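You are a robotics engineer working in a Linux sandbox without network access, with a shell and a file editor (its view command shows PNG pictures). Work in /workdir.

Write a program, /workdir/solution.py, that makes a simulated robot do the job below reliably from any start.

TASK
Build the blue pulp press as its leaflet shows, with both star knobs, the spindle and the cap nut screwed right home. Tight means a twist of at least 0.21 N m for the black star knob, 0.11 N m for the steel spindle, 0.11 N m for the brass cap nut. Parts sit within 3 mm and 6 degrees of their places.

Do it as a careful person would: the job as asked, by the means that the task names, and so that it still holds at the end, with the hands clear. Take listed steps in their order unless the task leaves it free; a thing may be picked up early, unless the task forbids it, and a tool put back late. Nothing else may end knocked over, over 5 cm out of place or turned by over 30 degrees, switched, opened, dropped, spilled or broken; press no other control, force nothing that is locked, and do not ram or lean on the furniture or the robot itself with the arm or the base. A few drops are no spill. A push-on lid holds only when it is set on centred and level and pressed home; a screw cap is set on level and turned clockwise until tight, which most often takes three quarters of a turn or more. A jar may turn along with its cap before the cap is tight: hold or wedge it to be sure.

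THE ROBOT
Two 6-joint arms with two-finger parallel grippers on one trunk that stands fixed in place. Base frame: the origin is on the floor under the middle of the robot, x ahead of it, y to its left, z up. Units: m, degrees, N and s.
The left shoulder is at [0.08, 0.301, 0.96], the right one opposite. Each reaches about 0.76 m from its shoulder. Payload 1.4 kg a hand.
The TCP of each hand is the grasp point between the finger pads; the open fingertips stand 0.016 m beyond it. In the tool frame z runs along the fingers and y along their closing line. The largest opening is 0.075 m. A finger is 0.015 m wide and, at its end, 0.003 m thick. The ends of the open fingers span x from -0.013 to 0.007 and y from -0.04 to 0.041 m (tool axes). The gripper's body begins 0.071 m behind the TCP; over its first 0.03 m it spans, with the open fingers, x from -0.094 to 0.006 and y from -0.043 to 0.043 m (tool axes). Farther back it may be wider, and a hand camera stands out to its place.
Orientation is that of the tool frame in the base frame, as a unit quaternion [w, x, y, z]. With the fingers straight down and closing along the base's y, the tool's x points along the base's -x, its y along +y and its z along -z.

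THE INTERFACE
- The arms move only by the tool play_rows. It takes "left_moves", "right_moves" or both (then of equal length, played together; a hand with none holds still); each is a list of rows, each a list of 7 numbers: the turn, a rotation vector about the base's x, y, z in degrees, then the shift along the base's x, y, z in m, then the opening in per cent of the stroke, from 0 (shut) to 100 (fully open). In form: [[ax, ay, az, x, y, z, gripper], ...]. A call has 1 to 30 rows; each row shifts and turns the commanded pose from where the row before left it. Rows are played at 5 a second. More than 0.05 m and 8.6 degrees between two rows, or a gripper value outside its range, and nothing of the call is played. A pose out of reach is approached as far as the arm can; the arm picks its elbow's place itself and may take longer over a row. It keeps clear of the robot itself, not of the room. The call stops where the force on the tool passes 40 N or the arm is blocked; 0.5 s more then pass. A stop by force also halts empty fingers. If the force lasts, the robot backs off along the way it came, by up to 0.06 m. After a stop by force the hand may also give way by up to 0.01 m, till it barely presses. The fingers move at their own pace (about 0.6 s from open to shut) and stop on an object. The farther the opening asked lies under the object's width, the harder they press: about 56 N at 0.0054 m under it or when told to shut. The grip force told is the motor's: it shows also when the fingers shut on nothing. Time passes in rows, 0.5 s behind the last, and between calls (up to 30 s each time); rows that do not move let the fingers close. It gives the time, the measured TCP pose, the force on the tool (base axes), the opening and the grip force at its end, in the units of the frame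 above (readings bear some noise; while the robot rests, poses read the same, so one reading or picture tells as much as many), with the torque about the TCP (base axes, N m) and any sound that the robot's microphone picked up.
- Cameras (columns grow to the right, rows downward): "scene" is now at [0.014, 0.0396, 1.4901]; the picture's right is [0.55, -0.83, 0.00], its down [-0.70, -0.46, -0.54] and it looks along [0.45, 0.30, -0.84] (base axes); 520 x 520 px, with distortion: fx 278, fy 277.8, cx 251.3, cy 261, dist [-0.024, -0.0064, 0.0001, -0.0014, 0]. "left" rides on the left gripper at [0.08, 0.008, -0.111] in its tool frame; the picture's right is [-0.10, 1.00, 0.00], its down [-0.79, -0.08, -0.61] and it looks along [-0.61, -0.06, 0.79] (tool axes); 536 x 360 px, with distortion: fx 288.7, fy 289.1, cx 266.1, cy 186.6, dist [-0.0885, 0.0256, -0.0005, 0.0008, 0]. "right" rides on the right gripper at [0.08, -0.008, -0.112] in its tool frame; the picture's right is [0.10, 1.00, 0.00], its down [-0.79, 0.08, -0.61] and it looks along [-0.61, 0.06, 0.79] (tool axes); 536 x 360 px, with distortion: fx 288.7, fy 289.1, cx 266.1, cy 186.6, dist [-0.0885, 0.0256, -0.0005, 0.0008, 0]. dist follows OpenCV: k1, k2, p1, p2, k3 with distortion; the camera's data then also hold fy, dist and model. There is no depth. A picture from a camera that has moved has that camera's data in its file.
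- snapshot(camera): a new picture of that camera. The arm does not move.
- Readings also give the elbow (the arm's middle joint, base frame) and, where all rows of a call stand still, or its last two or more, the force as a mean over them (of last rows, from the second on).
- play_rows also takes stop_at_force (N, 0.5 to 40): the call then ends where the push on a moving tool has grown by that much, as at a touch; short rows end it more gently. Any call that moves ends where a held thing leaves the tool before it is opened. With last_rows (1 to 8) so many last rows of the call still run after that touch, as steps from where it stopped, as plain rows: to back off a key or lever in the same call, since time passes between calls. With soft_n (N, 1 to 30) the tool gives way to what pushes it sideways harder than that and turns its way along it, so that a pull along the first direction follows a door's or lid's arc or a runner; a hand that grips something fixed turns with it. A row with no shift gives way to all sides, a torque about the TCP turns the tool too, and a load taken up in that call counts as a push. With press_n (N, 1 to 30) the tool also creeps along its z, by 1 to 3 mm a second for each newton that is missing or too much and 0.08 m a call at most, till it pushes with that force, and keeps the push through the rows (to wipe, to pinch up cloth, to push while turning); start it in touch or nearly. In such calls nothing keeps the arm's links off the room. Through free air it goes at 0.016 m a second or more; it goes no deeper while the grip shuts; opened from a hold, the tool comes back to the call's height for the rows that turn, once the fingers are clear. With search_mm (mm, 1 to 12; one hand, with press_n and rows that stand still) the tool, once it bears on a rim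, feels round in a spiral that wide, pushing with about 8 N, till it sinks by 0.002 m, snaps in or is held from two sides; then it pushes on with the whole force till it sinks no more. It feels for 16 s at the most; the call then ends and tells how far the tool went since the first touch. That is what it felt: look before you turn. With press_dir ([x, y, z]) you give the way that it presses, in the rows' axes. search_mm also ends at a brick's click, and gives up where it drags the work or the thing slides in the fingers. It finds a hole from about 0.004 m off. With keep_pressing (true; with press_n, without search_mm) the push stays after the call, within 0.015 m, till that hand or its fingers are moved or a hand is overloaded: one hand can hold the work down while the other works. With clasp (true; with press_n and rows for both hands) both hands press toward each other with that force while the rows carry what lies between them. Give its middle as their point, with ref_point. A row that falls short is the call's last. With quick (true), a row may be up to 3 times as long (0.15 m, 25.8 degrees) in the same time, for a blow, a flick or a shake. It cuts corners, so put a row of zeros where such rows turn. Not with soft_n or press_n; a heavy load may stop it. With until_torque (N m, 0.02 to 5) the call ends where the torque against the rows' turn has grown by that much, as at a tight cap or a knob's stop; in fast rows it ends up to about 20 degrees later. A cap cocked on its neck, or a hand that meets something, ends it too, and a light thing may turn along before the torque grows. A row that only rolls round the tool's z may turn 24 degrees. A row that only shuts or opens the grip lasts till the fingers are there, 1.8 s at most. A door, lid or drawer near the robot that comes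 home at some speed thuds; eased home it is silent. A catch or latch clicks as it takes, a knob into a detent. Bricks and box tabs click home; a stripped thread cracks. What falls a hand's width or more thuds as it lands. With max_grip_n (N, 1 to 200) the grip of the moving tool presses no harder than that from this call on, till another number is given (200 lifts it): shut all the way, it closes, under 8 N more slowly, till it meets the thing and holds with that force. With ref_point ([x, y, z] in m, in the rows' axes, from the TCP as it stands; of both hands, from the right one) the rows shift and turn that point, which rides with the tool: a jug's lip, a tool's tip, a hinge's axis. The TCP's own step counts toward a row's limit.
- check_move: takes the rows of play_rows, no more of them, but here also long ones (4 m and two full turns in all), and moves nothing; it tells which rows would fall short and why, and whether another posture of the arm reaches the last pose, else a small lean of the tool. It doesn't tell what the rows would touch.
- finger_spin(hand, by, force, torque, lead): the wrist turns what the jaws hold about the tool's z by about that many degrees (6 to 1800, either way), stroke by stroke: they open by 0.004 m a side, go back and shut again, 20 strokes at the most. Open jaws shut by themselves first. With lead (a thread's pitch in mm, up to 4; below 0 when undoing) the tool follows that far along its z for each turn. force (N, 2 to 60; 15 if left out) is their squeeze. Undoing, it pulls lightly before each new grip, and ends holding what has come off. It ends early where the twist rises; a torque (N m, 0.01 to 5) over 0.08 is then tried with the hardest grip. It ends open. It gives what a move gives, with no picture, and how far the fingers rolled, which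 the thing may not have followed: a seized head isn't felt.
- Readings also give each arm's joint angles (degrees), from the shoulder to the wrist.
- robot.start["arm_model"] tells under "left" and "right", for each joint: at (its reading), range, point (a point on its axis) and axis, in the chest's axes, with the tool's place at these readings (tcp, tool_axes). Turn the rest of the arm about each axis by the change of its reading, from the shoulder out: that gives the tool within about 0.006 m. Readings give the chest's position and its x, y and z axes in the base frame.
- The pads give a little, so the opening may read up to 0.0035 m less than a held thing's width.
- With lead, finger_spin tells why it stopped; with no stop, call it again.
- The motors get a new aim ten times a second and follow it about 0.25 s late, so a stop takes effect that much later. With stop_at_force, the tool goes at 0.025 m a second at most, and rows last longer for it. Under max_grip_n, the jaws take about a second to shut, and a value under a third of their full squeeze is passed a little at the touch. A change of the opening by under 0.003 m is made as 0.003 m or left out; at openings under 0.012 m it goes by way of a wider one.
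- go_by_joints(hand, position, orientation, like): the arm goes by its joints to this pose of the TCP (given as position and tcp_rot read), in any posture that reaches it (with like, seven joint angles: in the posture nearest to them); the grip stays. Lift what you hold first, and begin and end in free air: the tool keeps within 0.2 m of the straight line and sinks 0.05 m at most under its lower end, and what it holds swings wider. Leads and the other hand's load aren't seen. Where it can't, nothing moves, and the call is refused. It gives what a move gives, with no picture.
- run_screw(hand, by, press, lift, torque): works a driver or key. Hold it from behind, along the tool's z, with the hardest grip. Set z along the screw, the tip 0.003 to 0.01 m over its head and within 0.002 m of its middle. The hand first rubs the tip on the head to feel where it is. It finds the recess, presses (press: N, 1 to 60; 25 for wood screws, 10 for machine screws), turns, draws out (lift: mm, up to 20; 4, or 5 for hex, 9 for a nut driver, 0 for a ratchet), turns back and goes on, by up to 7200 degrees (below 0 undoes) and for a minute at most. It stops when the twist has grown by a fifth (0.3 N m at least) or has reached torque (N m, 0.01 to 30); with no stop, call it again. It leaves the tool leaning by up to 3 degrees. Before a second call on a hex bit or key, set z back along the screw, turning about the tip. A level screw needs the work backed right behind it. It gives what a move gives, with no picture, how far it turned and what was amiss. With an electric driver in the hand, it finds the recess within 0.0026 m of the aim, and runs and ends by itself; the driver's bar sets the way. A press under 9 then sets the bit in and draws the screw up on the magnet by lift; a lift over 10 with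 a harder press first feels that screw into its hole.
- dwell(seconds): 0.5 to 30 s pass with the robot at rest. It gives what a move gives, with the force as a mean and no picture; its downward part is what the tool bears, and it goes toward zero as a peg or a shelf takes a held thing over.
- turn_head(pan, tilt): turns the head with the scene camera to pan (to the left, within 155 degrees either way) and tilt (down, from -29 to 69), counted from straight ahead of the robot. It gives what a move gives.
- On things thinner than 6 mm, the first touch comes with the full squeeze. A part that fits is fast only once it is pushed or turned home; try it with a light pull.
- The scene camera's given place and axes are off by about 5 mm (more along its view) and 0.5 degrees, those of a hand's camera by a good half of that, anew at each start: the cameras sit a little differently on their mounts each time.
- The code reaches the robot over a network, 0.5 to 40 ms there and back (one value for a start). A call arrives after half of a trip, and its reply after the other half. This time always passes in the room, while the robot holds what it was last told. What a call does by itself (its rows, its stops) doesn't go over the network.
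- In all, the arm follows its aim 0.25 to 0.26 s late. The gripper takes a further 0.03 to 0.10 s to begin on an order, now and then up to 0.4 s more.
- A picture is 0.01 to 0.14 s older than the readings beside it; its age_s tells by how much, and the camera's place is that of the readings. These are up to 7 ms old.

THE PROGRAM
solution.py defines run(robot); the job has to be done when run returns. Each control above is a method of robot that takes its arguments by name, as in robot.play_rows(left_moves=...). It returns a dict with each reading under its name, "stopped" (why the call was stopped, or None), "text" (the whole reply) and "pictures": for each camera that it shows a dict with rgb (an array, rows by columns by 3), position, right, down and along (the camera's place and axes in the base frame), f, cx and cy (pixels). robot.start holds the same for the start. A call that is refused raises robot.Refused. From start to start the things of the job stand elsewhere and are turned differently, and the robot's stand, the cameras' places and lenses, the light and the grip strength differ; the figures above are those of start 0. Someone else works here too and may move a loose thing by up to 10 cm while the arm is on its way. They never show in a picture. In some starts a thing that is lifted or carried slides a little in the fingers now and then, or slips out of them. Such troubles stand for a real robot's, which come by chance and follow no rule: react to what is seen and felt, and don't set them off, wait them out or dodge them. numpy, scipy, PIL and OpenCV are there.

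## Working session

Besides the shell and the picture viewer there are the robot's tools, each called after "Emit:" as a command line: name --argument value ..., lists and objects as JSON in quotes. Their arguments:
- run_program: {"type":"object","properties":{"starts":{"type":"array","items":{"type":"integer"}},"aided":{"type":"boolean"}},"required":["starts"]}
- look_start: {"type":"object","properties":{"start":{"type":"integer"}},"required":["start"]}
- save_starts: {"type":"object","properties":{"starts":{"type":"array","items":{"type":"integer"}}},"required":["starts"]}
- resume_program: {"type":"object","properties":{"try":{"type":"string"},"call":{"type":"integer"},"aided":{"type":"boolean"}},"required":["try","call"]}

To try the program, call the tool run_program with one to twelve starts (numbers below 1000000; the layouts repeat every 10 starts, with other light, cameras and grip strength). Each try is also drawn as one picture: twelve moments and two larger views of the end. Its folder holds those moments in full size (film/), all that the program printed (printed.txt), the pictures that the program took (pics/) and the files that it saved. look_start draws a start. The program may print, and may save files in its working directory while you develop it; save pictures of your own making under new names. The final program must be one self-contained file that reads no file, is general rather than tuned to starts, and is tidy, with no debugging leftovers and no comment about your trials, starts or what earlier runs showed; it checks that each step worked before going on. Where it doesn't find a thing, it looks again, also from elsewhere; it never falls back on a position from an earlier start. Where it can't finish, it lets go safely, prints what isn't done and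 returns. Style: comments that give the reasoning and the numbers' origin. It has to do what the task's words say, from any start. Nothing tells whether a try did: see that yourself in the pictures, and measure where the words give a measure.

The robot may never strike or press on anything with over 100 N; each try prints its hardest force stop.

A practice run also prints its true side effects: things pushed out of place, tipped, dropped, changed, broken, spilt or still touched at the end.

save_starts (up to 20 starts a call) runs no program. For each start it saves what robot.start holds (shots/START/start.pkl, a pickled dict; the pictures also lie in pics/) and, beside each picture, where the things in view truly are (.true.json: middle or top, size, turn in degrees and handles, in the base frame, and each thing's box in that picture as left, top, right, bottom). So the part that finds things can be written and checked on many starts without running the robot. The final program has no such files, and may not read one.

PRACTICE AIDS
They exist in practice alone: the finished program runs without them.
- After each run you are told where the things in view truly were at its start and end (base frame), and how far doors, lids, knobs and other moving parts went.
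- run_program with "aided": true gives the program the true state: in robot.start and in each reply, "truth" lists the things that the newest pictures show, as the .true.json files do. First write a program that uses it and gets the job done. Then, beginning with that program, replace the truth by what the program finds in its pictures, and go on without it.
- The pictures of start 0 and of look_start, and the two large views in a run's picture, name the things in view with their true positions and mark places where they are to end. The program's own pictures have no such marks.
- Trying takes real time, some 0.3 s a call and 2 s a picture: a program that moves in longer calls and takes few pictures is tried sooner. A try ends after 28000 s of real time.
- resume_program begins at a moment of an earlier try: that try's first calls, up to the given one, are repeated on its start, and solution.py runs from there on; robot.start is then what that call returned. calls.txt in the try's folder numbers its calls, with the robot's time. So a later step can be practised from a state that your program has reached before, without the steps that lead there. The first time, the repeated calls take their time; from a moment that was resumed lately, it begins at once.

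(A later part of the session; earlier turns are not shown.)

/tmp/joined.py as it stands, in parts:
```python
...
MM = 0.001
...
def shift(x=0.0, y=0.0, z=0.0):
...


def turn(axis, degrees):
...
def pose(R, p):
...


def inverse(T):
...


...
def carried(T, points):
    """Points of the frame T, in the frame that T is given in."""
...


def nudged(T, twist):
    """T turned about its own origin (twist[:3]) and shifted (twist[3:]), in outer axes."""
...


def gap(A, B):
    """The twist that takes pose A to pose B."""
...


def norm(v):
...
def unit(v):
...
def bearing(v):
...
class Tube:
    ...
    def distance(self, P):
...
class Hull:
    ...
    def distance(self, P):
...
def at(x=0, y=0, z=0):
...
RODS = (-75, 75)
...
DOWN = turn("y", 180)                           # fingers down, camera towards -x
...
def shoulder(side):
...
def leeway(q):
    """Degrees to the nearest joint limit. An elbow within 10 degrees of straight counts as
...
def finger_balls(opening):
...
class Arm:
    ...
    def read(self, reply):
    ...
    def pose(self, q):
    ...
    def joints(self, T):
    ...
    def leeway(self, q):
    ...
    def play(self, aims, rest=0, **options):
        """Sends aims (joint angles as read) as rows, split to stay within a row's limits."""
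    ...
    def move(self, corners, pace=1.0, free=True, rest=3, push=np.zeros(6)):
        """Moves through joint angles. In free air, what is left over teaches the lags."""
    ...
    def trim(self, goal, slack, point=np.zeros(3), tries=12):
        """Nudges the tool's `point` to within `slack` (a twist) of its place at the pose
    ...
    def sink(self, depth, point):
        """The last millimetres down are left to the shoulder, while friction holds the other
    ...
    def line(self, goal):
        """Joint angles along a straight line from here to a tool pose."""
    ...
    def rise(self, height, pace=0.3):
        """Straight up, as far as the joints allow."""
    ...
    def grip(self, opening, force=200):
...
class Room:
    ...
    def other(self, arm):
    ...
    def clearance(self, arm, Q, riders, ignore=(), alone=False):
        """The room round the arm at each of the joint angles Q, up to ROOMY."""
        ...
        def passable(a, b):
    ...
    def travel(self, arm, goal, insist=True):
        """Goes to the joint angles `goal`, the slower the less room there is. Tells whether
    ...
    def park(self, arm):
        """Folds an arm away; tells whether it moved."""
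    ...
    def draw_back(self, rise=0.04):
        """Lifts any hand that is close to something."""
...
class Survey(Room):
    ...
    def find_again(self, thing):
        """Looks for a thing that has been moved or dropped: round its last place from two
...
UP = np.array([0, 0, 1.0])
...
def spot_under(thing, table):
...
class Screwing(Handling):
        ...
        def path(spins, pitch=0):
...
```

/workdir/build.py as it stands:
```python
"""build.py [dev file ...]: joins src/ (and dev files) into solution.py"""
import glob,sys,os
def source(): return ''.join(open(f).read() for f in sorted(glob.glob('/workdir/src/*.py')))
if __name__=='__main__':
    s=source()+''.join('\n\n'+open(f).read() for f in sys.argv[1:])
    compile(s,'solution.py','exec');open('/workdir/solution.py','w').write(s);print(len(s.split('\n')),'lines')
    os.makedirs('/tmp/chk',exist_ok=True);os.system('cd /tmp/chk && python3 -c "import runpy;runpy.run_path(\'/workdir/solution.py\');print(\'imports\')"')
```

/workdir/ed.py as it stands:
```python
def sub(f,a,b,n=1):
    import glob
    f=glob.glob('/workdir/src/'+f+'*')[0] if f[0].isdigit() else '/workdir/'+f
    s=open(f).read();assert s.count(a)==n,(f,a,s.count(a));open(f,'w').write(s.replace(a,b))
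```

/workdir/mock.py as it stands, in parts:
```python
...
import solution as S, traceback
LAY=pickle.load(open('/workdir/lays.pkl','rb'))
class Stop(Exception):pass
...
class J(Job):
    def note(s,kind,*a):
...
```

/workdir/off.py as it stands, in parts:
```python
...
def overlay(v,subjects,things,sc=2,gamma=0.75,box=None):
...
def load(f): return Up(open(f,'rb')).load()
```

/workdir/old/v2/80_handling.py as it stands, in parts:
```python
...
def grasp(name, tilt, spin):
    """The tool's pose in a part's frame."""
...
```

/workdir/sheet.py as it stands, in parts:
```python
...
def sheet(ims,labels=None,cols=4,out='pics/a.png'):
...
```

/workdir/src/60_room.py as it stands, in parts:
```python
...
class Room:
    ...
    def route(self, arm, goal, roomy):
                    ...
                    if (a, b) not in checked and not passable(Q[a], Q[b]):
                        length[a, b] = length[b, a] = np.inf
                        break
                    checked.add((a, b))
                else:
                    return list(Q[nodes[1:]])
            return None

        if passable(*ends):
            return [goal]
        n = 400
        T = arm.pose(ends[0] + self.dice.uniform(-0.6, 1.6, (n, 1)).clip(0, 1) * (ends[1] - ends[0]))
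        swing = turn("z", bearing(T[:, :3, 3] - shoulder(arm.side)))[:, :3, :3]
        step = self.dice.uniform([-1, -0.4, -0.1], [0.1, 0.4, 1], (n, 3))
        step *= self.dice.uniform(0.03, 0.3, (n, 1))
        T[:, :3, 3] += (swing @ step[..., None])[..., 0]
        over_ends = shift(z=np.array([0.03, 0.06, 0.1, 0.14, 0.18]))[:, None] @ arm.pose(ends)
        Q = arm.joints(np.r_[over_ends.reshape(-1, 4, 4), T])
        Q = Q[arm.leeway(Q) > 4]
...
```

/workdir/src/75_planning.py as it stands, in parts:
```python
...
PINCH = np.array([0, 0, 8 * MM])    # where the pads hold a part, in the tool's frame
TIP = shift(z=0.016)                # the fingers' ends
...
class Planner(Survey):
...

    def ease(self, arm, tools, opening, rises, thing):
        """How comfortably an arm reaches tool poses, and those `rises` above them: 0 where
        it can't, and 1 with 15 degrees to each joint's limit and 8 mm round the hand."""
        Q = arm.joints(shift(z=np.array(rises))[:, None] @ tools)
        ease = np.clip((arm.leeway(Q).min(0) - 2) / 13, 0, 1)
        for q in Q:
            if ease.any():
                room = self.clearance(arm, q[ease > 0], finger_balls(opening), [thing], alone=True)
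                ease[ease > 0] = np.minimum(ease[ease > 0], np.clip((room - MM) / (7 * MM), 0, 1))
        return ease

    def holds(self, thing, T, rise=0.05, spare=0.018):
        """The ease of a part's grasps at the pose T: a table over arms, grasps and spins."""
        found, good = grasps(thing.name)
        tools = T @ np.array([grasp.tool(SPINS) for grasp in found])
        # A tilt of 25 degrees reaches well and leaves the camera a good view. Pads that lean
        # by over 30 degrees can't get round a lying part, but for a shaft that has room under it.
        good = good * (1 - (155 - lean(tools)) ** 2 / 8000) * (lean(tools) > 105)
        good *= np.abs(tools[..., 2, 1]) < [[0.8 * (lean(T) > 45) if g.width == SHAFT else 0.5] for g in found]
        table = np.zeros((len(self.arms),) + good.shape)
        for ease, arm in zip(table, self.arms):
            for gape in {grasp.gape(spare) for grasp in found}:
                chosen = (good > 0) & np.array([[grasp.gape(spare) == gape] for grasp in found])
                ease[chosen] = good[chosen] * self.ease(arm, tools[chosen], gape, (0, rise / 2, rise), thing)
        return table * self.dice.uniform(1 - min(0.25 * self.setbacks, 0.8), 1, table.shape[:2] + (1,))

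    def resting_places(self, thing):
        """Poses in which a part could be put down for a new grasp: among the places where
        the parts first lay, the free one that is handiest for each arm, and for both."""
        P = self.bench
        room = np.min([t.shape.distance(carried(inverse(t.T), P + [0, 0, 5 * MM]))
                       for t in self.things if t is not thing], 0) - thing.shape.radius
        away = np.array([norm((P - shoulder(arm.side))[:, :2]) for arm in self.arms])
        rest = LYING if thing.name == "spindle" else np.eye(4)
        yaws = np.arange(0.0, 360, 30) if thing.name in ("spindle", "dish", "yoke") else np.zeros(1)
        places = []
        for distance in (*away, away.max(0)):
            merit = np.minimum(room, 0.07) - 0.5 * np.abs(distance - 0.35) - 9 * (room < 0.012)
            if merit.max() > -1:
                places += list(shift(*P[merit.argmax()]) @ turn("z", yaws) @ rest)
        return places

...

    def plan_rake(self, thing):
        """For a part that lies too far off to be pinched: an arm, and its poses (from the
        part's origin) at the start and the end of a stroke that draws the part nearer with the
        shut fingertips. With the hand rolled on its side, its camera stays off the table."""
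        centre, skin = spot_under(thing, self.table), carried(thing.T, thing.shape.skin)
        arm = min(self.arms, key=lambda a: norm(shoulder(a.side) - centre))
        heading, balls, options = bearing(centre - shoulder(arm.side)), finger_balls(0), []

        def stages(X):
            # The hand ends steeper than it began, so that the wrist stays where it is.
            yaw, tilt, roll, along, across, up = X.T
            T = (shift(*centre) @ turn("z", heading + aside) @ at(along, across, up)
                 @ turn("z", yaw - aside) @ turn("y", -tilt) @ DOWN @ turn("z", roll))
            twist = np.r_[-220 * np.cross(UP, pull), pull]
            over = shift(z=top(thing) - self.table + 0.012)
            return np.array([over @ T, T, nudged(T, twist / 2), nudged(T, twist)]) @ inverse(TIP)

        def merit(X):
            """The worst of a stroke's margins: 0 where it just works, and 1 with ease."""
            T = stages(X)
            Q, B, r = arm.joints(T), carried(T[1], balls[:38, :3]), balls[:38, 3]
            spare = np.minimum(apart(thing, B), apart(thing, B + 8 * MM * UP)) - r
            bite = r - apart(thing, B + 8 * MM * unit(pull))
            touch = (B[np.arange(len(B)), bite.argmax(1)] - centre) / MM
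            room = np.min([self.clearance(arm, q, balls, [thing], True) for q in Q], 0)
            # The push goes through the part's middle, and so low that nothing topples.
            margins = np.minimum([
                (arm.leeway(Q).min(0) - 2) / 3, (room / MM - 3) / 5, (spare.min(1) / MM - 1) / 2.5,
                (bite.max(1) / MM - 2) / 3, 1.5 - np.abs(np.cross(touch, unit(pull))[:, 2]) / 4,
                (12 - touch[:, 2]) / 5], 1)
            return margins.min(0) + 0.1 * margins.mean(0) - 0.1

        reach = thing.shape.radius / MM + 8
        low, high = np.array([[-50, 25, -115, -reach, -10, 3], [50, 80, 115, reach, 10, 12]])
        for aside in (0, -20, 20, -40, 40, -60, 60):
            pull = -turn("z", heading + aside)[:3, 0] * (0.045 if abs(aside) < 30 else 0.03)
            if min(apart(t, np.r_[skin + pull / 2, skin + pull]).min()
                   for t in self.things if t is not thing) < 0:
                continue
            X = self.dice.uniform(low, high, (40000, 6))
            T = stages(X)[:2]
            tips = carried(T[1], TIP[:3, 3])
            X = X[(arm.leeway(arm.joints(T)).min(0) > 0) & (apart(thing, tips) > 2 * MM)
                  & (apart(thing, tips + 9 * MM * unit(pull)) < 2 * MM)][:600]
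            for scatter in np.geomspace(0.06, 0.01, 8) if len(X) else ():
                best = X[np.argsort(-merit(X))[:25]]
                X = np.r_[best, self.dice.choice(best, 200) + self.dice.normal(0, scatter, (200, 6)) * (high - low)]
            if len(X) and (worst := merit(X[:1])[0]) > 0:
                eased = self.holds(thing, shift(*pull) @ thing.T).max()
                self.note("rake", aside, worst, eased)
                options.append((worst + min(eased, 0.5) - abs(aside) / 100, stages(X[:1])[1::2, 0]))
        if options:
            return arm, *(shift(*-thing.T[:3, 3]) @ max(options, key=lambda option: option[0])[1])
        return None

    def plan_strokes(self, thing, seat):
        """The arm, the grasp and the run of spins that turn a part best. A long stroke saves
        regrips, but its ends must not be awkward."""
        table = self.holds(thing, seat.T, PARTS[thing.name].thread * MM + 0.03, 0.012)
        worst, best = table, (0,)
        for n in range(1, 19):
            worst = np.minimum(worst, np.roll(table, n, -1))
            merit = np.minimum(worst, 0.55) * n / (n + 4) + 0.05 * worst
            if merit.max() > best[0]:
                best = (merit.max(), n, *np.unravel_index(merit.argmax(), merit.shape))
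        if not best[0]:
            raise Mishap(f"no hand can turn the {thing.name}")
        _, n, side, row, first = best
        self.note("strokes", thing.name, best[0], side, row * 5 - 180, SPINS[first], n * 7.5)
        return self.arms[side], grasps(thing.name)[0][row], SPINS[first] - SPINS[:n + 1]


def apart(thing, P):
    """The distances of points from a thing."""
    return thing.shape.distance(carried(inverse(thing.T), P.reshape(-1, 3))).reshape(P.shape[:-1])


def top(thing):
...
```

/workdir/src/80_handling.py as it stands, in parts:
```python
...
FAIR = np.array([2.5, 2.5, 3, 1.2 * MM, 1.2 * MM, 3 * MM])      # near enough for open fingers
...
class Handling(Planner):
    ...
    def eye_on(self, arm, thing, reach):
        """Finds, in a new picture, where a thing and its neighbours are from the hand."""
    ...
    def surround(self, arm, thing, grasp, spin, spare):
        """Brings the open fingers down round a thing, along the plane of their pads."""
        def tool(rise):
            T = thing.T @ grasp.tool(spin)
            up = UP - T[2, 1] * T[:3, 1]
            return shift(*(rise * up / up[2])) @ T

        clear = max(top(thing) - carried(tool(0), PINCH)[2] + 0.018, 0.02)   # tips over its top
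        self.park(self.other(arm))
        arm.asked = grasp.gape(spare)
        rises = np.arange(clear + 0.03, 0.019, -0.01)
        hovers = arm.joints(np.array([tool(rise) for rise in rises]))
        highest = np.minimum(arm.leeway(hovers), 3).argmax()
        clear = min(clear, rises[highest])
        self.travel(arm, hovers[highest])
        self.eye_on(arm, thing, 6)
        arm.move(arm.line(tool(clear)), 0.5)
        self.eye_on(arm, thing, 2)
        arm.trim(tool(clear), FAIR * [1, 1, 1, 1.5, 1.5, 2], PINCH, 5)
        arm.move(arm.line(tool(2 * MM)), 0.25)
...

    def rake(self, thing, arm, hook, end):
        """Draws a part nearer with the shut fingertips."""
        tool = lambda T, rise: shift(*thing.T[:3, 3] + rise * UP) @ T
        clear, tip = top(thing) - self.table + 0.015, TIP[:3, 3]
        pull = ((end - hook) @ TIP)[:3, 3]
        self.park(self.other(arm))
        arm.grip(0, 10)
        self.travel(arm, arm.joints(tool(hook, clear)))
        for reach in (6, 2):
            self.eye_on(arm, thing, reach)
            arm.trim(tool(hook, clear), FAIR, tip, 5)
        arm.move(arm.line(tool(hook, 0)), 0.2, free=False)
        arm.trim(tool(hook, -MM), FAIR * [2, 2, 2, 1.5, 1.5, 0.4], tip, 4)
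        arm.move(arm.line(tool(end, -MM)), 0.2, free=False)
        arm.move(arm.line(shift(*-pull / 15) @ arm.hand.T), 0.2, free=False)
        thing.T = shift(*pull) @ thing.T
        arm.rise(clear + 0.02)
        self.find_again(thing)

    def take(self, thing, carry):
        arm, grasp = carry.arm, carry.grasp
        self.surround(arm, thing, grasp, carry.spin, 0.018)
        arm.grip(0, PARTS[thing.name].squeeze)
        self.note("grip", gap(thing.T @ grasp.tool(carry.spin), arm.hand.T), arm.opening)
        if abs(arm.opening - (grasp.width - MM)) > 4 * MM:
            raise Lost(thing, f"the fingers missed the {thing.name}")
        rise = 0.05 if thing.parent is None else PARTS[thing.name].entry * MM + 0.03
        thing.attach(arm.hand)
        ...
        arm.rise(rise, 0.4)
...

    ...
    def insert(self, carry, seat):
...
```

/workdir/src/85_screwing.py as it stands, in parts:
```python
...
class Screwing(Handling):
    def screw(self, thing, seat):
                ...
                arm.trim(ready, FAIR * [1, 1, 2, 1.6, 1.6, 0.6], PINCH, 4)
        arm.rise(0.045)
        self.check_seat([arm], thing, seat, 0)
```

```bash
cd /workdir && cat > /tmp/p.py <<'E'
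import sys;sys.path.insert(0,'/workdir')
from ed import sub
f='/workdir/src/75_planning.py';s=open(f).read()
a=s.index('    def plan_rake');b=s.index('    def plan_strokes')
s=s[:a]+'''    def plan_rake(self, thing):
        """For a part that lies too far off to be pinched: an arm, and its poses (from the
        part's origin) at the start and the end of a stroke that draws the part nearer with the
        shut fingertips. With the hand rolled on its side, its camera stays off the table."""
        centre, skin = spot_under(thing, self.table), carried(thing.T, thing.shape.skin)
        arm = min(self.arms, key=lambda a: norm(shoulder(a.side) - centre))
        heading, options = bearing(centre - shoulder(arm.side)), []
        near = [t for t in self.things if apart(t, centre + 5 * MM * UP) < thing.shape.radius + 0.06]
        tips, shanks = np.split(finger_balls(0), [30])
        P, r = tips[:, :3], tips[:, 3]

        def stages(X):
            yaw, tilt, roll, along, across = X.T
            T = (shift(*centre) @ turn("z", heading + aside) @ at(along, across) @ turn("z", yaw - aside)
                 @ turn("y", -tilt) @ DOWN @ turn("z", roll) @ inverse(TIP))
            # The hand ends steeper than it began, so that the wrist stays where it is.
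            twist = np.r_[-220 * np.cross(UP, pull), pull]
            T = np.array([nudged(T @ TIP, share * twist) for share in (0, 0, 0.5, 1)]) @ inverse(TIP)
            T[..., 2, 3] += self.table + MM - (carried(T, P)[..., 2] - r).min(-1)
            T[0, :, 2, 3] += top(thing) - self.table + 0.012
            return T

        def merit(X):
            """The worst of a stroke's margins: 0 where it just works, and 1 with ease."""
            T = stages(X)
            Q, B = arm.joints(T), carried(T[1], P)
            spare = np.min([apart(t, B + rise * UP) - r for t in near for rise in (0, 8 * MM)], (0, 2))
            bite = r - apart(thing, B + 8 * MM * unit(pull))
            touch = (B[np.arange(len(B)), bite.argmax(1)] - centre) / MM
            room = np.min([self.clearance(arm, q, shanks, [thing], True) for q in Q], 0)
            # The push goes through the part's middle, and so low that nothing topples.
            margins = np.minimum([
                (arm.leeway(Q).min(0) - 2) / 3, (room / MM - 3) / 6, (spare / MM - 1) / 2.5,
                (bite.max(1) / MM - 2) / 3, 1.5 - np.abs(np.cross(touch, unit(pull))[:, 2]) / 4,
                (12 - touch[:, 2]) / 5], 1)
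            return margins.min(0) + 0.1 * margins.mean(0) - 0.1

        reach = thing.shape.radius / MM + 8
        low, high = np.array([[-50, 25, -115, -reach, -10], [50, 80, 115, reach, 10]])
        for aside in (0, -20, 20, -40, 40, -60, 60):
            pull = -turn("z", heading + aside)[:3, 0] * (0.045 if abs(aside) < 30 else 0.03)
            if any(apart(t, np.r_[skin + pull / 2, skin + pull]).min() < 0 for t in near if t is not thing):
                continue
            # Random strokes first; then the best are varied, by less and less.
            X = self.dice.uniform(low, high, (20000, 5))
            T = stages(X)[:2]
            ends = carried(T[1], TIP[:3, 3])
            X = X[(arm.leeway(arm.joints(T)).min(0) > 0) & (apart(thing, ends) > 2 * MM)
                  & (apart(thing, ends + 9 * MM * unit(pull)) < 2 * MM)][:600]
            for scatter in np.geomspace(0.06, 0.01, 8) if len(X) else ():
                best = X[np.argsort(-merit(X))[:25]]
                X = np.r_[best, self.dice.choice(best, 200) + self.dice.normal(0, scatter, (200, 5)) * (high - low)]
            if len(X) and (worst := merit(X[:1])[0]) > 0:
                eased = self.holds(thing, shift(*pull) @ thing.T).max()
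                self.note("rake", aside, worst, eased)
                options.append((worst + min(eased, 0.5) - abs(aside) / 100, stages(X[:1])[1::2, 0]))
        if options:
            return arm, *(shift(*-thing.T[:3, 3]) @ max(options, key=lambda option: option[0])[1])
        return None

'''+s[b:]
open(f,'w').write(s)
sub('75','''    def ease(self, arm, tools, opening, rises, thing):
        """How comfortably an arm reaches tool poses, and those `rises` above them: 0 where
        it can't, and 1 with 15 degrees to each joint's limit and 8 mm round the hand."""
        Q = arm.joints(shift(z=np.array(rises))[:, None] @ tools)
''','''    def ease(self, arm, tools, opening, rise, thing):
        """How comfortably an arm reaches tool poses, and those up to `rise` above them: 0 where
        it can't, and 1 with 15 degrees to each joint's limit and 8 mm round the hand."""
        Q = arm.joints(np.array([tools, raised(tools, rise / 2), raised(tools, rise), shift(z=rise) @ tools]))
''')
sub('75','gape, (0, rise / 2, rise), thing)','gape, rise, thing)')
sub('75','''def apart(thing, P):''','''def raised(tool, rise):
    """A tool pose moved up along the plane of its pads."""
    up = UP - tool[..., 2:3, 1] * tool[..., :3, 1]
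    return pose(tool[..., :3, :3], tool[..., :3, 3] + rise * up / up[..., 2:])


def apart(thing, P):''')
sub('75','''        room = np.min([t.shape.distance(carried(inverse(t.T), P + [0, 0, 5 * MM]))
                       for t in self.things if t is not thing], 0) - thing.shape.radius''','''        room = np.min([apart(t, P + 5 * MM * UP) for t in self.things if t is not thing], 0)
        room -= thing.shape.radius''')
sub('80','''        def tool(rise):
            T = thing.T @ grasp.tool(spin)
            up = UP - T[2, 1] * T[:3, 1]
            return shift(*(rise * up / up[2])) @ T

''','''        tool = lambda rise: raised(thing.T @ grasp.tool(spin), rise)
''')
sub('80','''        rises = np.arange(clear + 0.03, 0.019, -0.01)
        hovers = arm.joints(np.array([tool(rise) for rise in rises]))
        highest = np.minimum(arm.leeway(hovers), 3).argmax()
        clear = min(clear, rises[highest])
        self.travel(arm, hovers[highest])
''','''        rises = np.arange(clear + 0.03, 0.019, -0.01)
        hovers = arm.joints(np.array([tool(rise) for rise in rises]))
        room = self.clearance(arm, hovers, finger_balls(arm.asked), [thing]) / MM
        margin = np.minimum(np.minimum(arm.leeway(hovers), room / 2), 3)
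        highest = np.minimum.accumulate(margin[::-1])[::-1].round().argmax()
        clear = min(clear, rises[highest])
        self.travel(arm, hovers[highest])
''')
s=open('/workdir/src/80_handling.py').read()
a=s.index('    def rake(');b=s.index('    def take(')
s=s[:a]+'''    def rake(self, thing, arm, hook, end):
        """Draws a part nearer with the shut fingertips. They are aimed 6 mm under the table, so
        as to slide on it for sure; at full stretch the soft arm makes under 1 N of that."""
        tool = lambda T, rise: shift(*thing.T[:3, 3] + rise * UP) @ T
        clear, tip = top(thing) - self.table + 0.012, TIP[:3, 3]
        pull = ((end - hook) @ TIP)[:3, 3] * [1, 1, 0]
        self.park(self.other(arm))
        self.draw_back()
        arm.grip(0)
        arm.play([], 3)
        self.travel(arm, arm.joints(tool(hook, clear)))
        for reach in (6, 2):
            self.eye_on(arm, thing, reach)
            arm.trim(tool(hook, clear), FAIR, tip, 5)
        arm.move(arm.line(tool(hook, 0.008)), 0.2)
        arm.trim(tool(hook, 0.008), FAIR, tip, 4)
        arm.sink(carried(arm.hand.T, tip)[2] - carried(tool(hook, -0.007), tip)[2], tip)
        self.note("hooked", gap(arm.hand.T @ TIP, tool(hook, 0) @ TIP))
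        stroke = nudged(tool(hook, -0.007) @ TIP, np.outer(np.linspace(0.1, 1, 10), gap(hook @ TIP, end @ TIP)))
        arm.move(arm.joints(stroke @ inverse(TIP)), 0.2, free=False)
        self.note("raked", gap(arm.hand.T @ TIP, tool(end, 0) @ TIP))
        arm.move(arm.line(shift(*-pull / 12) @ arm.hand.T), 0.2, free=False)
        thing.T = shift(*pull) @ thing.T
        arm.rise(clear + 0.02)
        self.find_again(thing)

'''+s[b:]
open('/workdir/src/80_handling.py','w').write(s)
sub('60','''        if passable(*ends):
            return [goal]
''','''        if tight[1] < -2 * MM:
            return None
        if passable(*ends):
            return [goal]
''')
sub('85','arm.rise(0.045)','arm.rise(top(thing) - carried(arm.hand.T, PINCH)[2] + 0.035)')
E
python3 /tmp/p.py; python3 rk5.py; (K=mishap,staging python3 mock.py 0 1 2 3 4 > /tmp/m1.txt 2>&1 &  K=mishap,staging python3 mock.py 5 6 7 8 9 > /tmp/m2.txt 2>&1; wait); cat /tmp/m1.txt /tmp/m2.txt
```

```text
rak 60 0.15 0.0 | 
 wheel holds 0.0 cpu 5.0
   tip [-13. -15.   5.] pull [-15. -26.   0.] tilt 52 q [ 11.  90.  27.  12.  95. -64.] [ 12.  85.  34.  13.  92. -59.]
rak -60 0.05 0.0 | rak 60 0.04 0.0 | 
 spindle holds 0.0 cpu 7.2
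   tip [ 19. -26.   6.] pull [-15.  26.   0.] tilt 68 q [ 10.  91.  36.  -7.  52. -85.] [ 11.  85.  48. -13.  51. -79.]
rak -60 0.09 0.0 | 
 knob holds 0.0 cpu 4.4
   tip [ 13. -26.   5.] pull [-15.  26.  -1.] tilt 60 q [ 3. 92. 31. -2. 88. 67.] [ 4. 86. 41. -3. 87. 73.]
rak -40 0.37 0.0 | rak 40 0.23 0.02 | rak -60 0.71 0.0 | rak 60 0.7 0.0 | 
 nut holds 0.0 cpu 4.1
   tip [  9. -22.   5.] pull [-15.  26.  -1.] tilt 63 q [ 1. 93. 31. -6. 79. 68.] [ 2. 87. 43. -9. 77. 74.]

 cup holds 0.0 cpu 4.2

 disc holds 0.0 cpu 3.7

 dish holds 0.0 cpu 4.4
rak -60 0.33 0.0 | rak 60 0.32 0.0 | 
 yoke holds 0.0 cpu 4.4
   tip [  9. -27.   5.] pull [-15.  26.  -1.] tilt 62 q [ 1. 93. 33. -6. 81. 73.] [ 2. 87. 44. -8. 79. 79.]
rak 0 0.16 0.92 | rak -20 0.29 0.92 | rak 20 0.29 0.92 | rak -40 0.46 0.8 | rak 40 0.41 0.81 | rak -60 0.4 0.0 | rak 60 0.36 0.03 | 
 wheel holds 0.0 cpu 4.7
   tip [-16.  -6.   5.] pull [-45.   0.  -1.] tilt 53 q [ 6. 83. 43.  3. 92. 56.] [ 6. 74. 53. 10. 92. 55.]
layout 0
  t 1636 calls 700 pics 153 cpu 49
layout 1
sta 0.0 0.34 0.78 |   t 1637 calls 678 pics 156 cpu 46
layout 2
RAKE spindle [ 25.  87.  38.  -5. 101. -50.] [-28.  -9.  -9.] [ -6. -29.  -1.] | AGAIN spindle | RAKE spindle [ 26.  91.  27.   7. 112. -49.] [-27.  -9.  -9.] [ -7. -29.  -1.] | AGAIN spindle | sta 0.45 0.39 0.45 | sta 0.0 0.32 0.78 |   t 1738 calls 746 pics 161 cpu 81
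layout 3
sta 0.0 0.35 0.78 |   t 1693 calls 702 pics 156 cpu 44
layout 4
sta 0.36 0.46 0.78 |   t 1655 calls 695 pics 156 cpu 41
layout 5
sta 0.0 0.47 0.78 |   t 1688 calls 698 pics 156 cpu 48
layout 6
sta -1 0.18 0.68 |   t 1643 calls 683 pics 156 cpu 47
layout 7
sta 0.0 0.42 0.78 |   t 1680 calls 707 pics 156 cpu 47
layout 8
sta -1 0.3 0.76 |   t 1700 calls 701 pics 157 cpu 47
layout 9
RAKE wheel [ 10.  91.  27.  11.  94. -58.] [-13. -15.   5.] [-25. -17.  -0.] | AGAIN wheel | RAKE wheel [  8.  85.  30.  28. 110.  86.] [-19.   8.   4.] [-40.  20.  -0.] | AGAIN wheel | sta -1 0.0 0.0 | sta 0.0 0.46 0.78 |   t 1739 calls 735 pics 163 cpu 73
```

```bash
cd /workdir && awk '/plan yoke/{f=1} f' runs/023_start40/dev.txt | cut -c1-200 | head -70
```

```text
[324] plan yoke 1.00 0 25 187.50 7.50 True
[330] eye #45 0.80
[332] eye #46 0.83
   trim [[1.7,-0.7,-2.1]] rot [ 0.  -0.  -0.1]
   trim [[1.6,-0.9,-0.9 1.3,-0.5,-0.9 0.7,-0.1,-1.1]] rot [ 0.  -0.1 -0.1]
[338] grip [-0.   0.1  0.1 -0.7 -0.   1.7] 0.0353
[340] hold #47 0.76 inhand [0.2 0.3 8.7] 24.70
[347] sight #48 0.66 0.60 inhand [0.2 0.2 9.4] 24.40
   trim [[1.3,0.8,0.4 0.9,0.6,-0.2 1.0,0.5,0.2 0.9,0.5,0.1 -0.8,0.3,-1.5 -0.1,0.2,-0.9]] rot [ 0.2 -0.3  0. ]
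[356] sight #49 0.68 0.59 inhand [-0.2  0.1 10. ] 25.00
[356] miss [ 0.2 -1.3 -0.1 -0.9  0.4 -1.3]
   trim [[-0.9,0.4,-1.3 0.1,0.8,-0.3 -0.2,0.7,-0.6 -0.1,0.6,-0.5 0.4,-0.8,-0.6 0.7,-0.7,0.2 0.2,-0.8,-0.8 0.5,-0.5,-0.4 0.0,0.3,-0.8]] rot [ 0.2 -1.5 -0.2]
[367] sight #50 0.65 0.60 inhand [0.4 0.2 9.1] 24.90
[367] miss [ 0.4 -1.6 -0.3  0.3  0.3 -0.6]
[368] depth 0.0005 [  2.8   0.7 179.6   0.6   0.4 -33.5]
   trim [[0.2,0.3,-1.1]] rot [ 0.3 -1.5 -0.2]
[372] sight #51 0.69 0.61 inhand [0.3 0.2 9.2] 24.90
[372] miss [ 0.4 -1.6 -0.7  0.3  0.4 -0.9]
   trim [[0.3,0.4,-0.9 0.7,0.5,-0.3 0.0,-0.1,-0.6]] rot [ 0.2 -1.5  0. ]
[377] sight #52 0.71 0.62 inhand [0.1 0.1 9.5] 24.90
[377] miss [ 0.1 -1.6 -0.  -0.1 -0.2 -0.9]
[378] depth 0.0007 [  2.9   0.3 180.   -0.   -0.2 -33.3]
   trim [[0.5,-0.7,-1.5 0.2,-0.8,-1.6 0.4,-0.7,-1.4 0.5,-0.7,-1.3 0.4,0.5,-1.2 0.4,0.5,-1.2 0.2,0.4,-1.4 0.8,0.1,-1.0 0.4,0.0,-1.4 0.4,0.1,-1.4 0.2,-0.0,-1.9]] rot [ 0.1 -1.5  0.2]
[392] sight #53 0.72 0.63 inhand [0.  0.2 9.6] 24.70
[392] miss [ 0.2 -1.4  0.4  0.3  0.3 -1.5]
[393] depth 0.0007 [  -2.7   -0.5 -179.6   -0.2    0.8  -33.3]
[397] sight #54 0.79 0.55 inhand [-0.6 -0.  10.3] 23.00
   trim [[0.7,0.2,-1.9 0.3,0.1,-0.1 0.6,0.3,0.0 0.3,0.2,-0.2]] rot [1.7 0.8 0.3]
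[403] sight #55 0.79 0.55 inhand [-0.9 -0.  10.8] 23.10
[403] miss [1.5 1.1 0.4 0.7 0.  0.1]
   trim [[0.7,0.0,0.1 0.4,-0.1,-0.4 0.5,-0.0,-0.3 0.5,-0.1,-0.3 0.5,-0.1,-0.3 0.3,-0.1,-0.4 0.5,-0.1,-0.2 0.6,-0.0,-0.5 0.0,-0.2,-0.8 0.5,0.1,-0.2 0.4,0.0,-0.4 0.4,0.0,-0.6 0.4,0.0,-0.6]] rot [1.5 1.2
[418] sight #56 0.77 0.55 inhand [-0.8 -0.  10.6] 23.10
[418] miss [ 1.5  1.4  0.2  0.9 -0.2 -0.7]
   trim [[0.9,-0.2,-0.7 0.7,-0.2,0.2 1.0,0.0,0.4 0.4,-0.2,-0.3 0.5,-0.1,-0.8 0.7,-0.1,-0.2 0.6,-0.1,-0.3 0.4,-0.2,-0.5 0.4,-0.2,-0.6 0.7,-0.1,-0.4 0.3,-0.2,-0.7]] rot [1.5 1.4 0.2]
[431] sight #57 0.76 0.56 inhand [-1.  -0.1 10.9] 23.40
[431] miss [ 1.2  1.3  0.4  0.6 -0.1 -0.2]
[432] depth 0.0007 [   1.8   -2.  -179.6    0.6   -0.1  -33.3]
   trim [[-0.4,0.2,-2.0 -0.1,-0.2,-1.7]] rot [1.2 1.5 0.3]
[437] sight #58 0.78 0.55 inhand [-0.8 -0.  10.5] 23.30
[437] miss [ 1.2  1.6  0.1 -0.2 -0.1 -2. ]
[438] depth 0.0003 [   1.9   -2.1 -179.9    0.3   -0.5  -33.7]
   trim [[0.5,0.1,0.2 0.7,0.2,0.3 0.3,0.1,-0.2]] rot [1.4 1.3 0.1]
[444] sight #59 0.77 0.56 inhand [-0.6  0.  10.2] 23.50
[444] miss [ 1.3  1.2  0.2  1.1 -0.1  0.4]
   trim [[1.1,-0.1,0.4 0.5,-0.1,-0.1 0.2,-0.2,-0.5]] rot [1.2 1.3 0.3]
[449] sight #60 0.77 0.56 inhand [-0.8  0.  10.6] 23.50
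[449] miss [ 1.2  1.3  0.6  0.2 -0.1 -0.2]
   trim [[0.2,-0.1,-0.2 0.1,-0.1,-0.8 0.4,0.1,-0.6]] rot [1.3 1.1 0.3]
[454] sight #61 0.75 0.57 inhand [-0.4  0.1 10.1] 24.20
[454] miss [ 1.4  1.3 -0.   1.1 -0.4 -0.2]
[455] depth 0.0008 [ -1.8   2.3 179.9   0.9  -0.9 -33.2]
   trim [[0.1,-1.7,-0.2 0.2,-1.6,-0.0 0.0,-1.7,-0.3 0.1,-0.9,0.4 -0.3,-0.0,0.3]] rot [ 1.5  1.2 -0.1]
[463] sight #62 0.78 0.56 inhand [-0.6  0.1 10.3] 24.20
[463] miss [ 1.3  1.2  0.2  0.2 -0.6  0.2]
   trim [[0.2,-0.6,0.2 0.0,-0.7,-0.0 0.7,-0.5,0.7 0.3,-0.0,0.3]] rot [1.3 1.2 0.3]
[469] sight #63 0.77 0.56 inhand [-0.6  0.1 10.3] 24.00
[469] miss [ 1.2  1.2  0.8 -0.5  0.4 -0.1]
   trim [[-0.5,0.4,-0.1 -0.5,0.4,0.1 -0.4,0.3,-0.1 0.2,-0.2,0.5]] rot [1.4 1.1 0.2]
[475] sight #64 0.77 0.56 inhand [-0.3  0.2  9.8] 23.90
[475] miss [ 1.3  1.1  0.1 -0.  -0.6 -0.2]
[476] depth 0.0002 [   1.6   -2.  -179.9    0.4   -0.3  -33.8]
   trim [[1.7,-1.3,-1.5 1.5,-1.3,-1.3 1.4,-1.3,-1.4 0.1,-0.4,1.5 -0.0,0.1,1.0]] rot [ 1.5  0.8 -0.1]
[484] sight #65 0.76 0.56 inhand [-0.3  0.2  9.8] 23.90
[484] miss [1.5 0.7 0.  0.2 0.4 1.8]
[485] depth 0.0008 [ -1.3   2.2 180.   -1.    1.4 -33.2]
   trim [[-2.4,2.3,0.4 0.4,0.8,2.4 0.4,0.7,2.2 0.4,0.4,2.0 -0.3,-0.8,-2.4 0.2,-0.6,-1.8 0.3,-0.6,-0.4 0.0,-0.0,-0.5]] rot [ 1.2  1.2 -0. ]
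[496] sight #66 0.76 0.55 inhand [-0.6  0.2 10.1] 23.80
[496] miss [ 1.2  1.2 -0.2 -0.5  0.2 -1.1]
[497] depth 0.0006 [ -1.2   2.1 179.7   0.9  -0.7 -33.4]
[498] mishap the yoke won't go in
```

```bash
cd /workdir && cat > v4.py <<'E'
"""v4.py run id:view ...: crops round both rod tops"""
import sys
from off import *
a=sys.argv[1:];d=glob.glob('runs/'+a[0])[0];ims=[];lab=[];H=int(os.environ.get('H',40));sc=int(os.environ.get('S',4))
for k in a[1:]:
    n=int(k.split(':')[0]);N=load(d+'/my/%03d.pkl'%n);b=[t for t in N['things'] if t.name=='base'][0]
    for i,v in enumerate(N['views']):
        if ':' in k and int(k.split(':')[1])!=i:continue
        for x in RODS:
            c=carried(b.T,np.array([x,0,176])*MM)
            for S in ([],N['subjects']):
                ims.append(overlay(v,S,N['things'],sc,0.8,(c,H)));lab.append('%d:%d %d %.0f'%(n,i,x,norm(v.eye-c)*1e3))
sheet(ims,lab,4)
E
H=45 python3 v4.py 023_start40 52 58:1
```

```text
(no output)
```

View /workdir/pics/a.png

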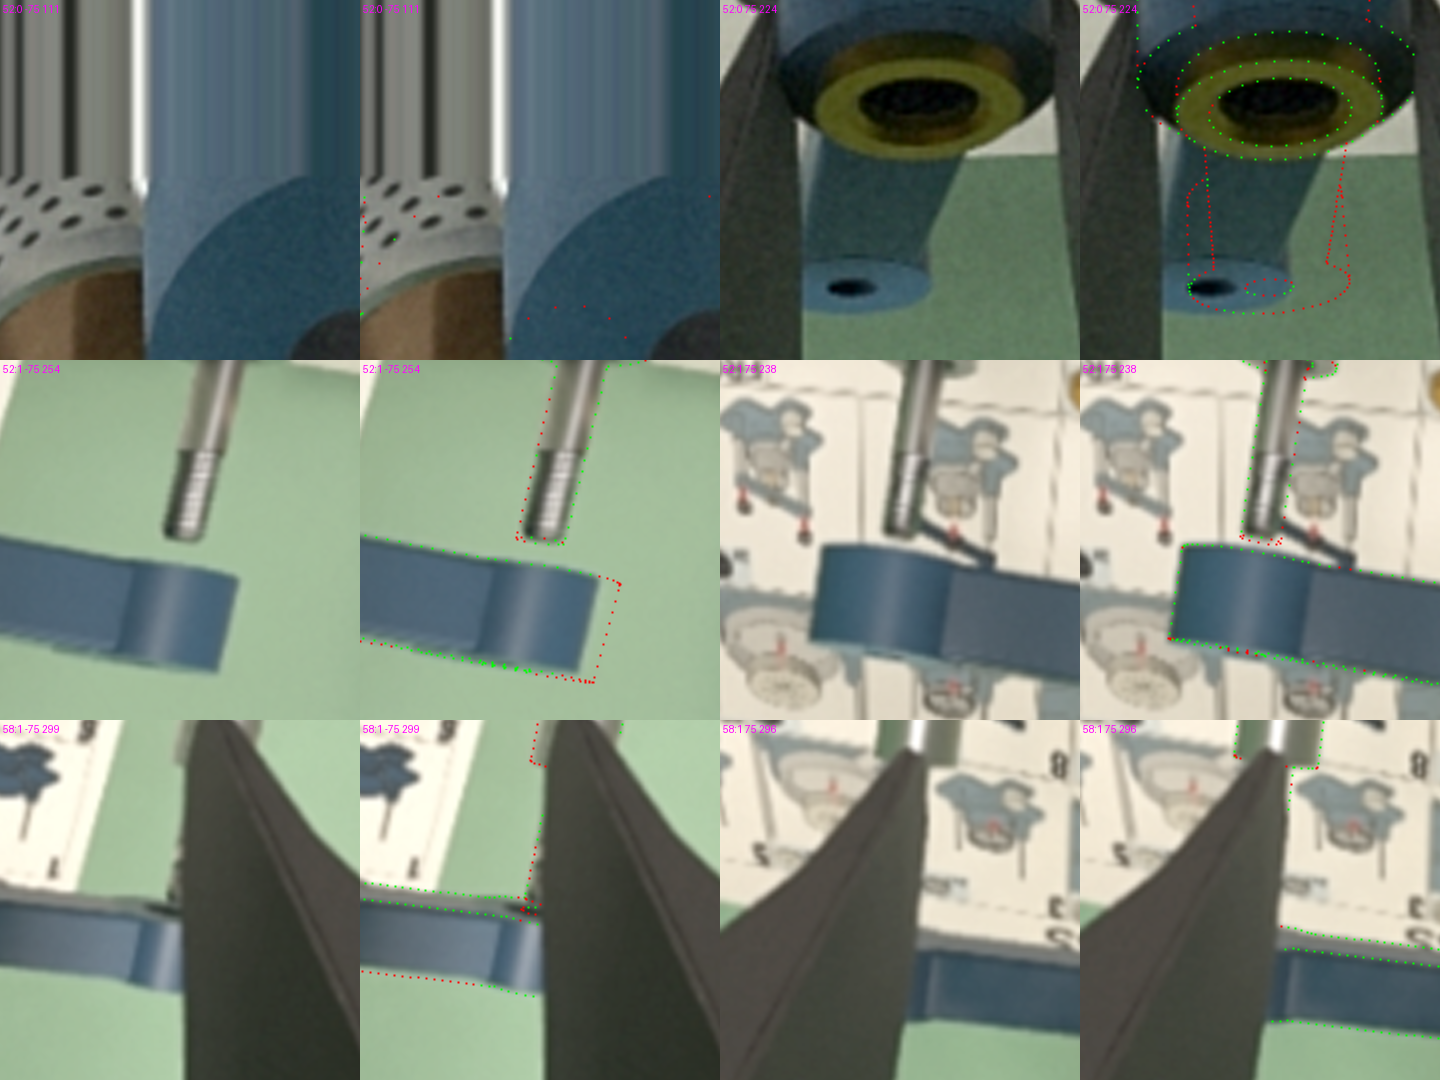

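```bash
cd /workdir && cat > v5.py <<'E'
import sys
from off import *
a=sys.argv[1:];ims=[];lab=[]
for k in a:
    r,n=k.split('/');n,i=(n.split(':')+[0])[:2];N=load(glob.glob('runs/'+r)[0]+'/my/%03d.pkl'%int(n));v=N['views'][int(i)]
    ims.append(overlay(v,N['subjects'],N['things'],int(os.environ.get('S',2)),0.7));lab.append(k+' '+N['kind'])
sheet(ims,lab,int(os.environ.get('C',2)))
E
python3 v5.py 023_start40/46 023_start40/47; grep -h -A8 "plan yoke" runs/02[0-3]*/dev.txt | grep -E "plan yoke|grip|hold"; grep -c "^\[.*depth" runs/02[0-3]*/dev.txt | head -0; for f in runs/02[0-3]*/dev.txt; do awk '/plan yoke/{f=1} /checkpoint yoke/{f=0} f&&/depth/{printf "%s ",$3} END{print FILENAME}' $f; done
```

```text
[637] plan yoke 1.00 0 25 187.50 7.50 True
[651] grip [ 0.2  0.1 -0.1 -0.9  0.2  1.5] 0.0352
[653] hold #88 0.78 inhand [0.2 0.3 8.9] 24.70
[845] plan yoke 0.88 1 30 165.00 165.00 True
[859] grip [ 0.2  0.9 -0.7 -0.2  0.2 -0.2] 0.0347
[861] hold #112 0.77 inhand [ 0.2 -0.1  7.4] 30.10
[380] plan yoke 0.75 1 45 157.50 157.50 True
[392] grip [-0.4 -0.9  1.2  0.   0.   1.7] 0.0350
[394] hold #62 0.39 inhand [ 0.6 -0.2 10. ] 46.00
[380] plan yoke 0.82 1 35 345.00 165.00 True
[391] grip [-0.2 -0.6 -0.4 -0.7 -0.2  0.5] 0.0345
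[393] hold #57 0.74 inhand [1.3 0.  8.2] 35.20
[539] plan yoke 0.85 1 35 345.00 165.00 True
[555] grip [-0.5 -0.1  0.2 -1.  -1.  -0.5] 0.0347
[557] hold #72 0.69 inhand [-1.2 -0.1  7.7] 34.40
[424] plan yoke 0.90 1 35 172.50 172.50 True
[436] grip [-0.1 -0.2  0.5 -0.7 -0.3  1.4] 0.0352
[438] hold #62 0.72 inhand [ 1.  -0.2  8.4] 34.80
[546] plan yoke 0.92 0 30 7.50 7.50 True
[558] grip [ 0.4  0.1 -0.4 -0.8  0.  -0.3] 0.0353
[560] hold #80 0.75 inhand [-0.2  0.2  7.2] 29.40
[406] plan yoke 0.89 0 35 7.50 7.50 True
[420] grip [-0.3  0.  -0.2  0.6 -0.3  1.3] 0.0350
[422] hold #58 0.82 inhand [1.4 0.3 9.2] 34.90
[492] plan yoke 0.81 1 35 337.50 157.50 True
[505] grip [-0.2 -0.4  0.5 -0.9 -0.5  0.2] 0.0352
[507] hold #72 0.82 inhand [ 0.  -0.2  7.6] 34.90
[428] plan yoke 1.00 0 25 7.50 7.50 True
[444] grip [ 0.1  0.3 -0.1 -1.2  0.1 -1. ] 0.0352
[446] hold #67 0.80 inhand [-0.9  0.2  7.2] 24.60
[324] plan yoke 1.00 0 25 187.50 7.50 True
[338] grip [-0.   0.1  0.1 -0.7 -0.   1.7] 0.0353
[340] hold #47 0.76 inhand [0.2 0.3 8.7] 24.70
[503] plan yoke 0.79 0 25 187.50 187.50 False
[512] plan yoke 0.95 0 25 187.50 7.50 True
[527] grip [-0.5 -0.1 -0.1  0.1  0.9  1.3] 0.0353
[529] hold #70 0.80 inhand [1.1 0.3 8.6] 24.90
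[130] plan yoke 0.86 1 30 165.00 165.00 True
[144] grip [-0.4 -0.2  0.7 -0.3 -0.1  1.1] 0.0345
[146] hold #16 0.71 inhand [ 1.3 -0.1  7.8] 29.70
[169] plan yoke 0.75 1 45 157.50 157.50 True
[184] grip [-0.2 -0.8  0.8  0.1 -0.1  1.3] 0.0353
[186] hold #22 0.73 inhand [ 0.9 -0.3  8.9] 44.60
[179] plan yoke 0.82 1 35 345.00 165.00 True
[191] grip [ 0.   0.   0.1 -0.   0.2  1.2] 0.0346
[193] hold #22 0.75 inhand [ 1.  -0.1  8.8] 34.90
[137] plan yoke 0.92 0 30 7.50 7.50 True
[148] grip [ 0.1 -0.2 -0.4 -0.9  0.1  1.1] 0.0352
[150] hold #18 0.76 inhand [0.8 0.2 8.5] 29.90
[254] plan yoke 1.00 0 30 7.50 7.50 True
[265] grip [ 0.1  0.  -0.7 -0.4 -0.9  1.5] 0.0354
[267] hold #35 0.81 inhand [0.1 0.2 9. ] 29.80
0.0068 runs/020_start30/dev.txt
0.0077 runs/020_start31/dev.txt
-0.0008 -0.0007 -0.0018 -0.0011 0.0003 0.0087 runs/020_start32/dev.txt
0.0106 runs/020_start33/dev.txt
0.0090 runs/020_start34/dev.txt
0.0117 runs/020_start35/dev.txt
0.0091 runs/020_start36/dev.txt
0.0057 runs/020_start37/dev.txt
0.0068 runs/020_start38/dev.txt
0.0073 runs/020_start39/dev.txt
runs/021_start3/dev.txt
runs/022_start40/dev.txt
runs/022_start41/dev.txt
runs/022_start42/dev.txt
runs/022_start43/dev.txt
runs/022_start46/dev.txt
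runs/022_start49/dev.txt
0.0005 0.0007 0.0007 0.0007 0.0003 0.0008 0.0002 0.0008 0.0006 0.0061 runs/023_start40/dev.txt
0.0097 runs/023_start41/dev.txt
0.0060 runs/023_start42/dev.txt
0.0111 runs/023_start43/dev.txt
0.0137 runs/023_start46/dev.txt
0.0068 runs/023_start49/dev.txt
```

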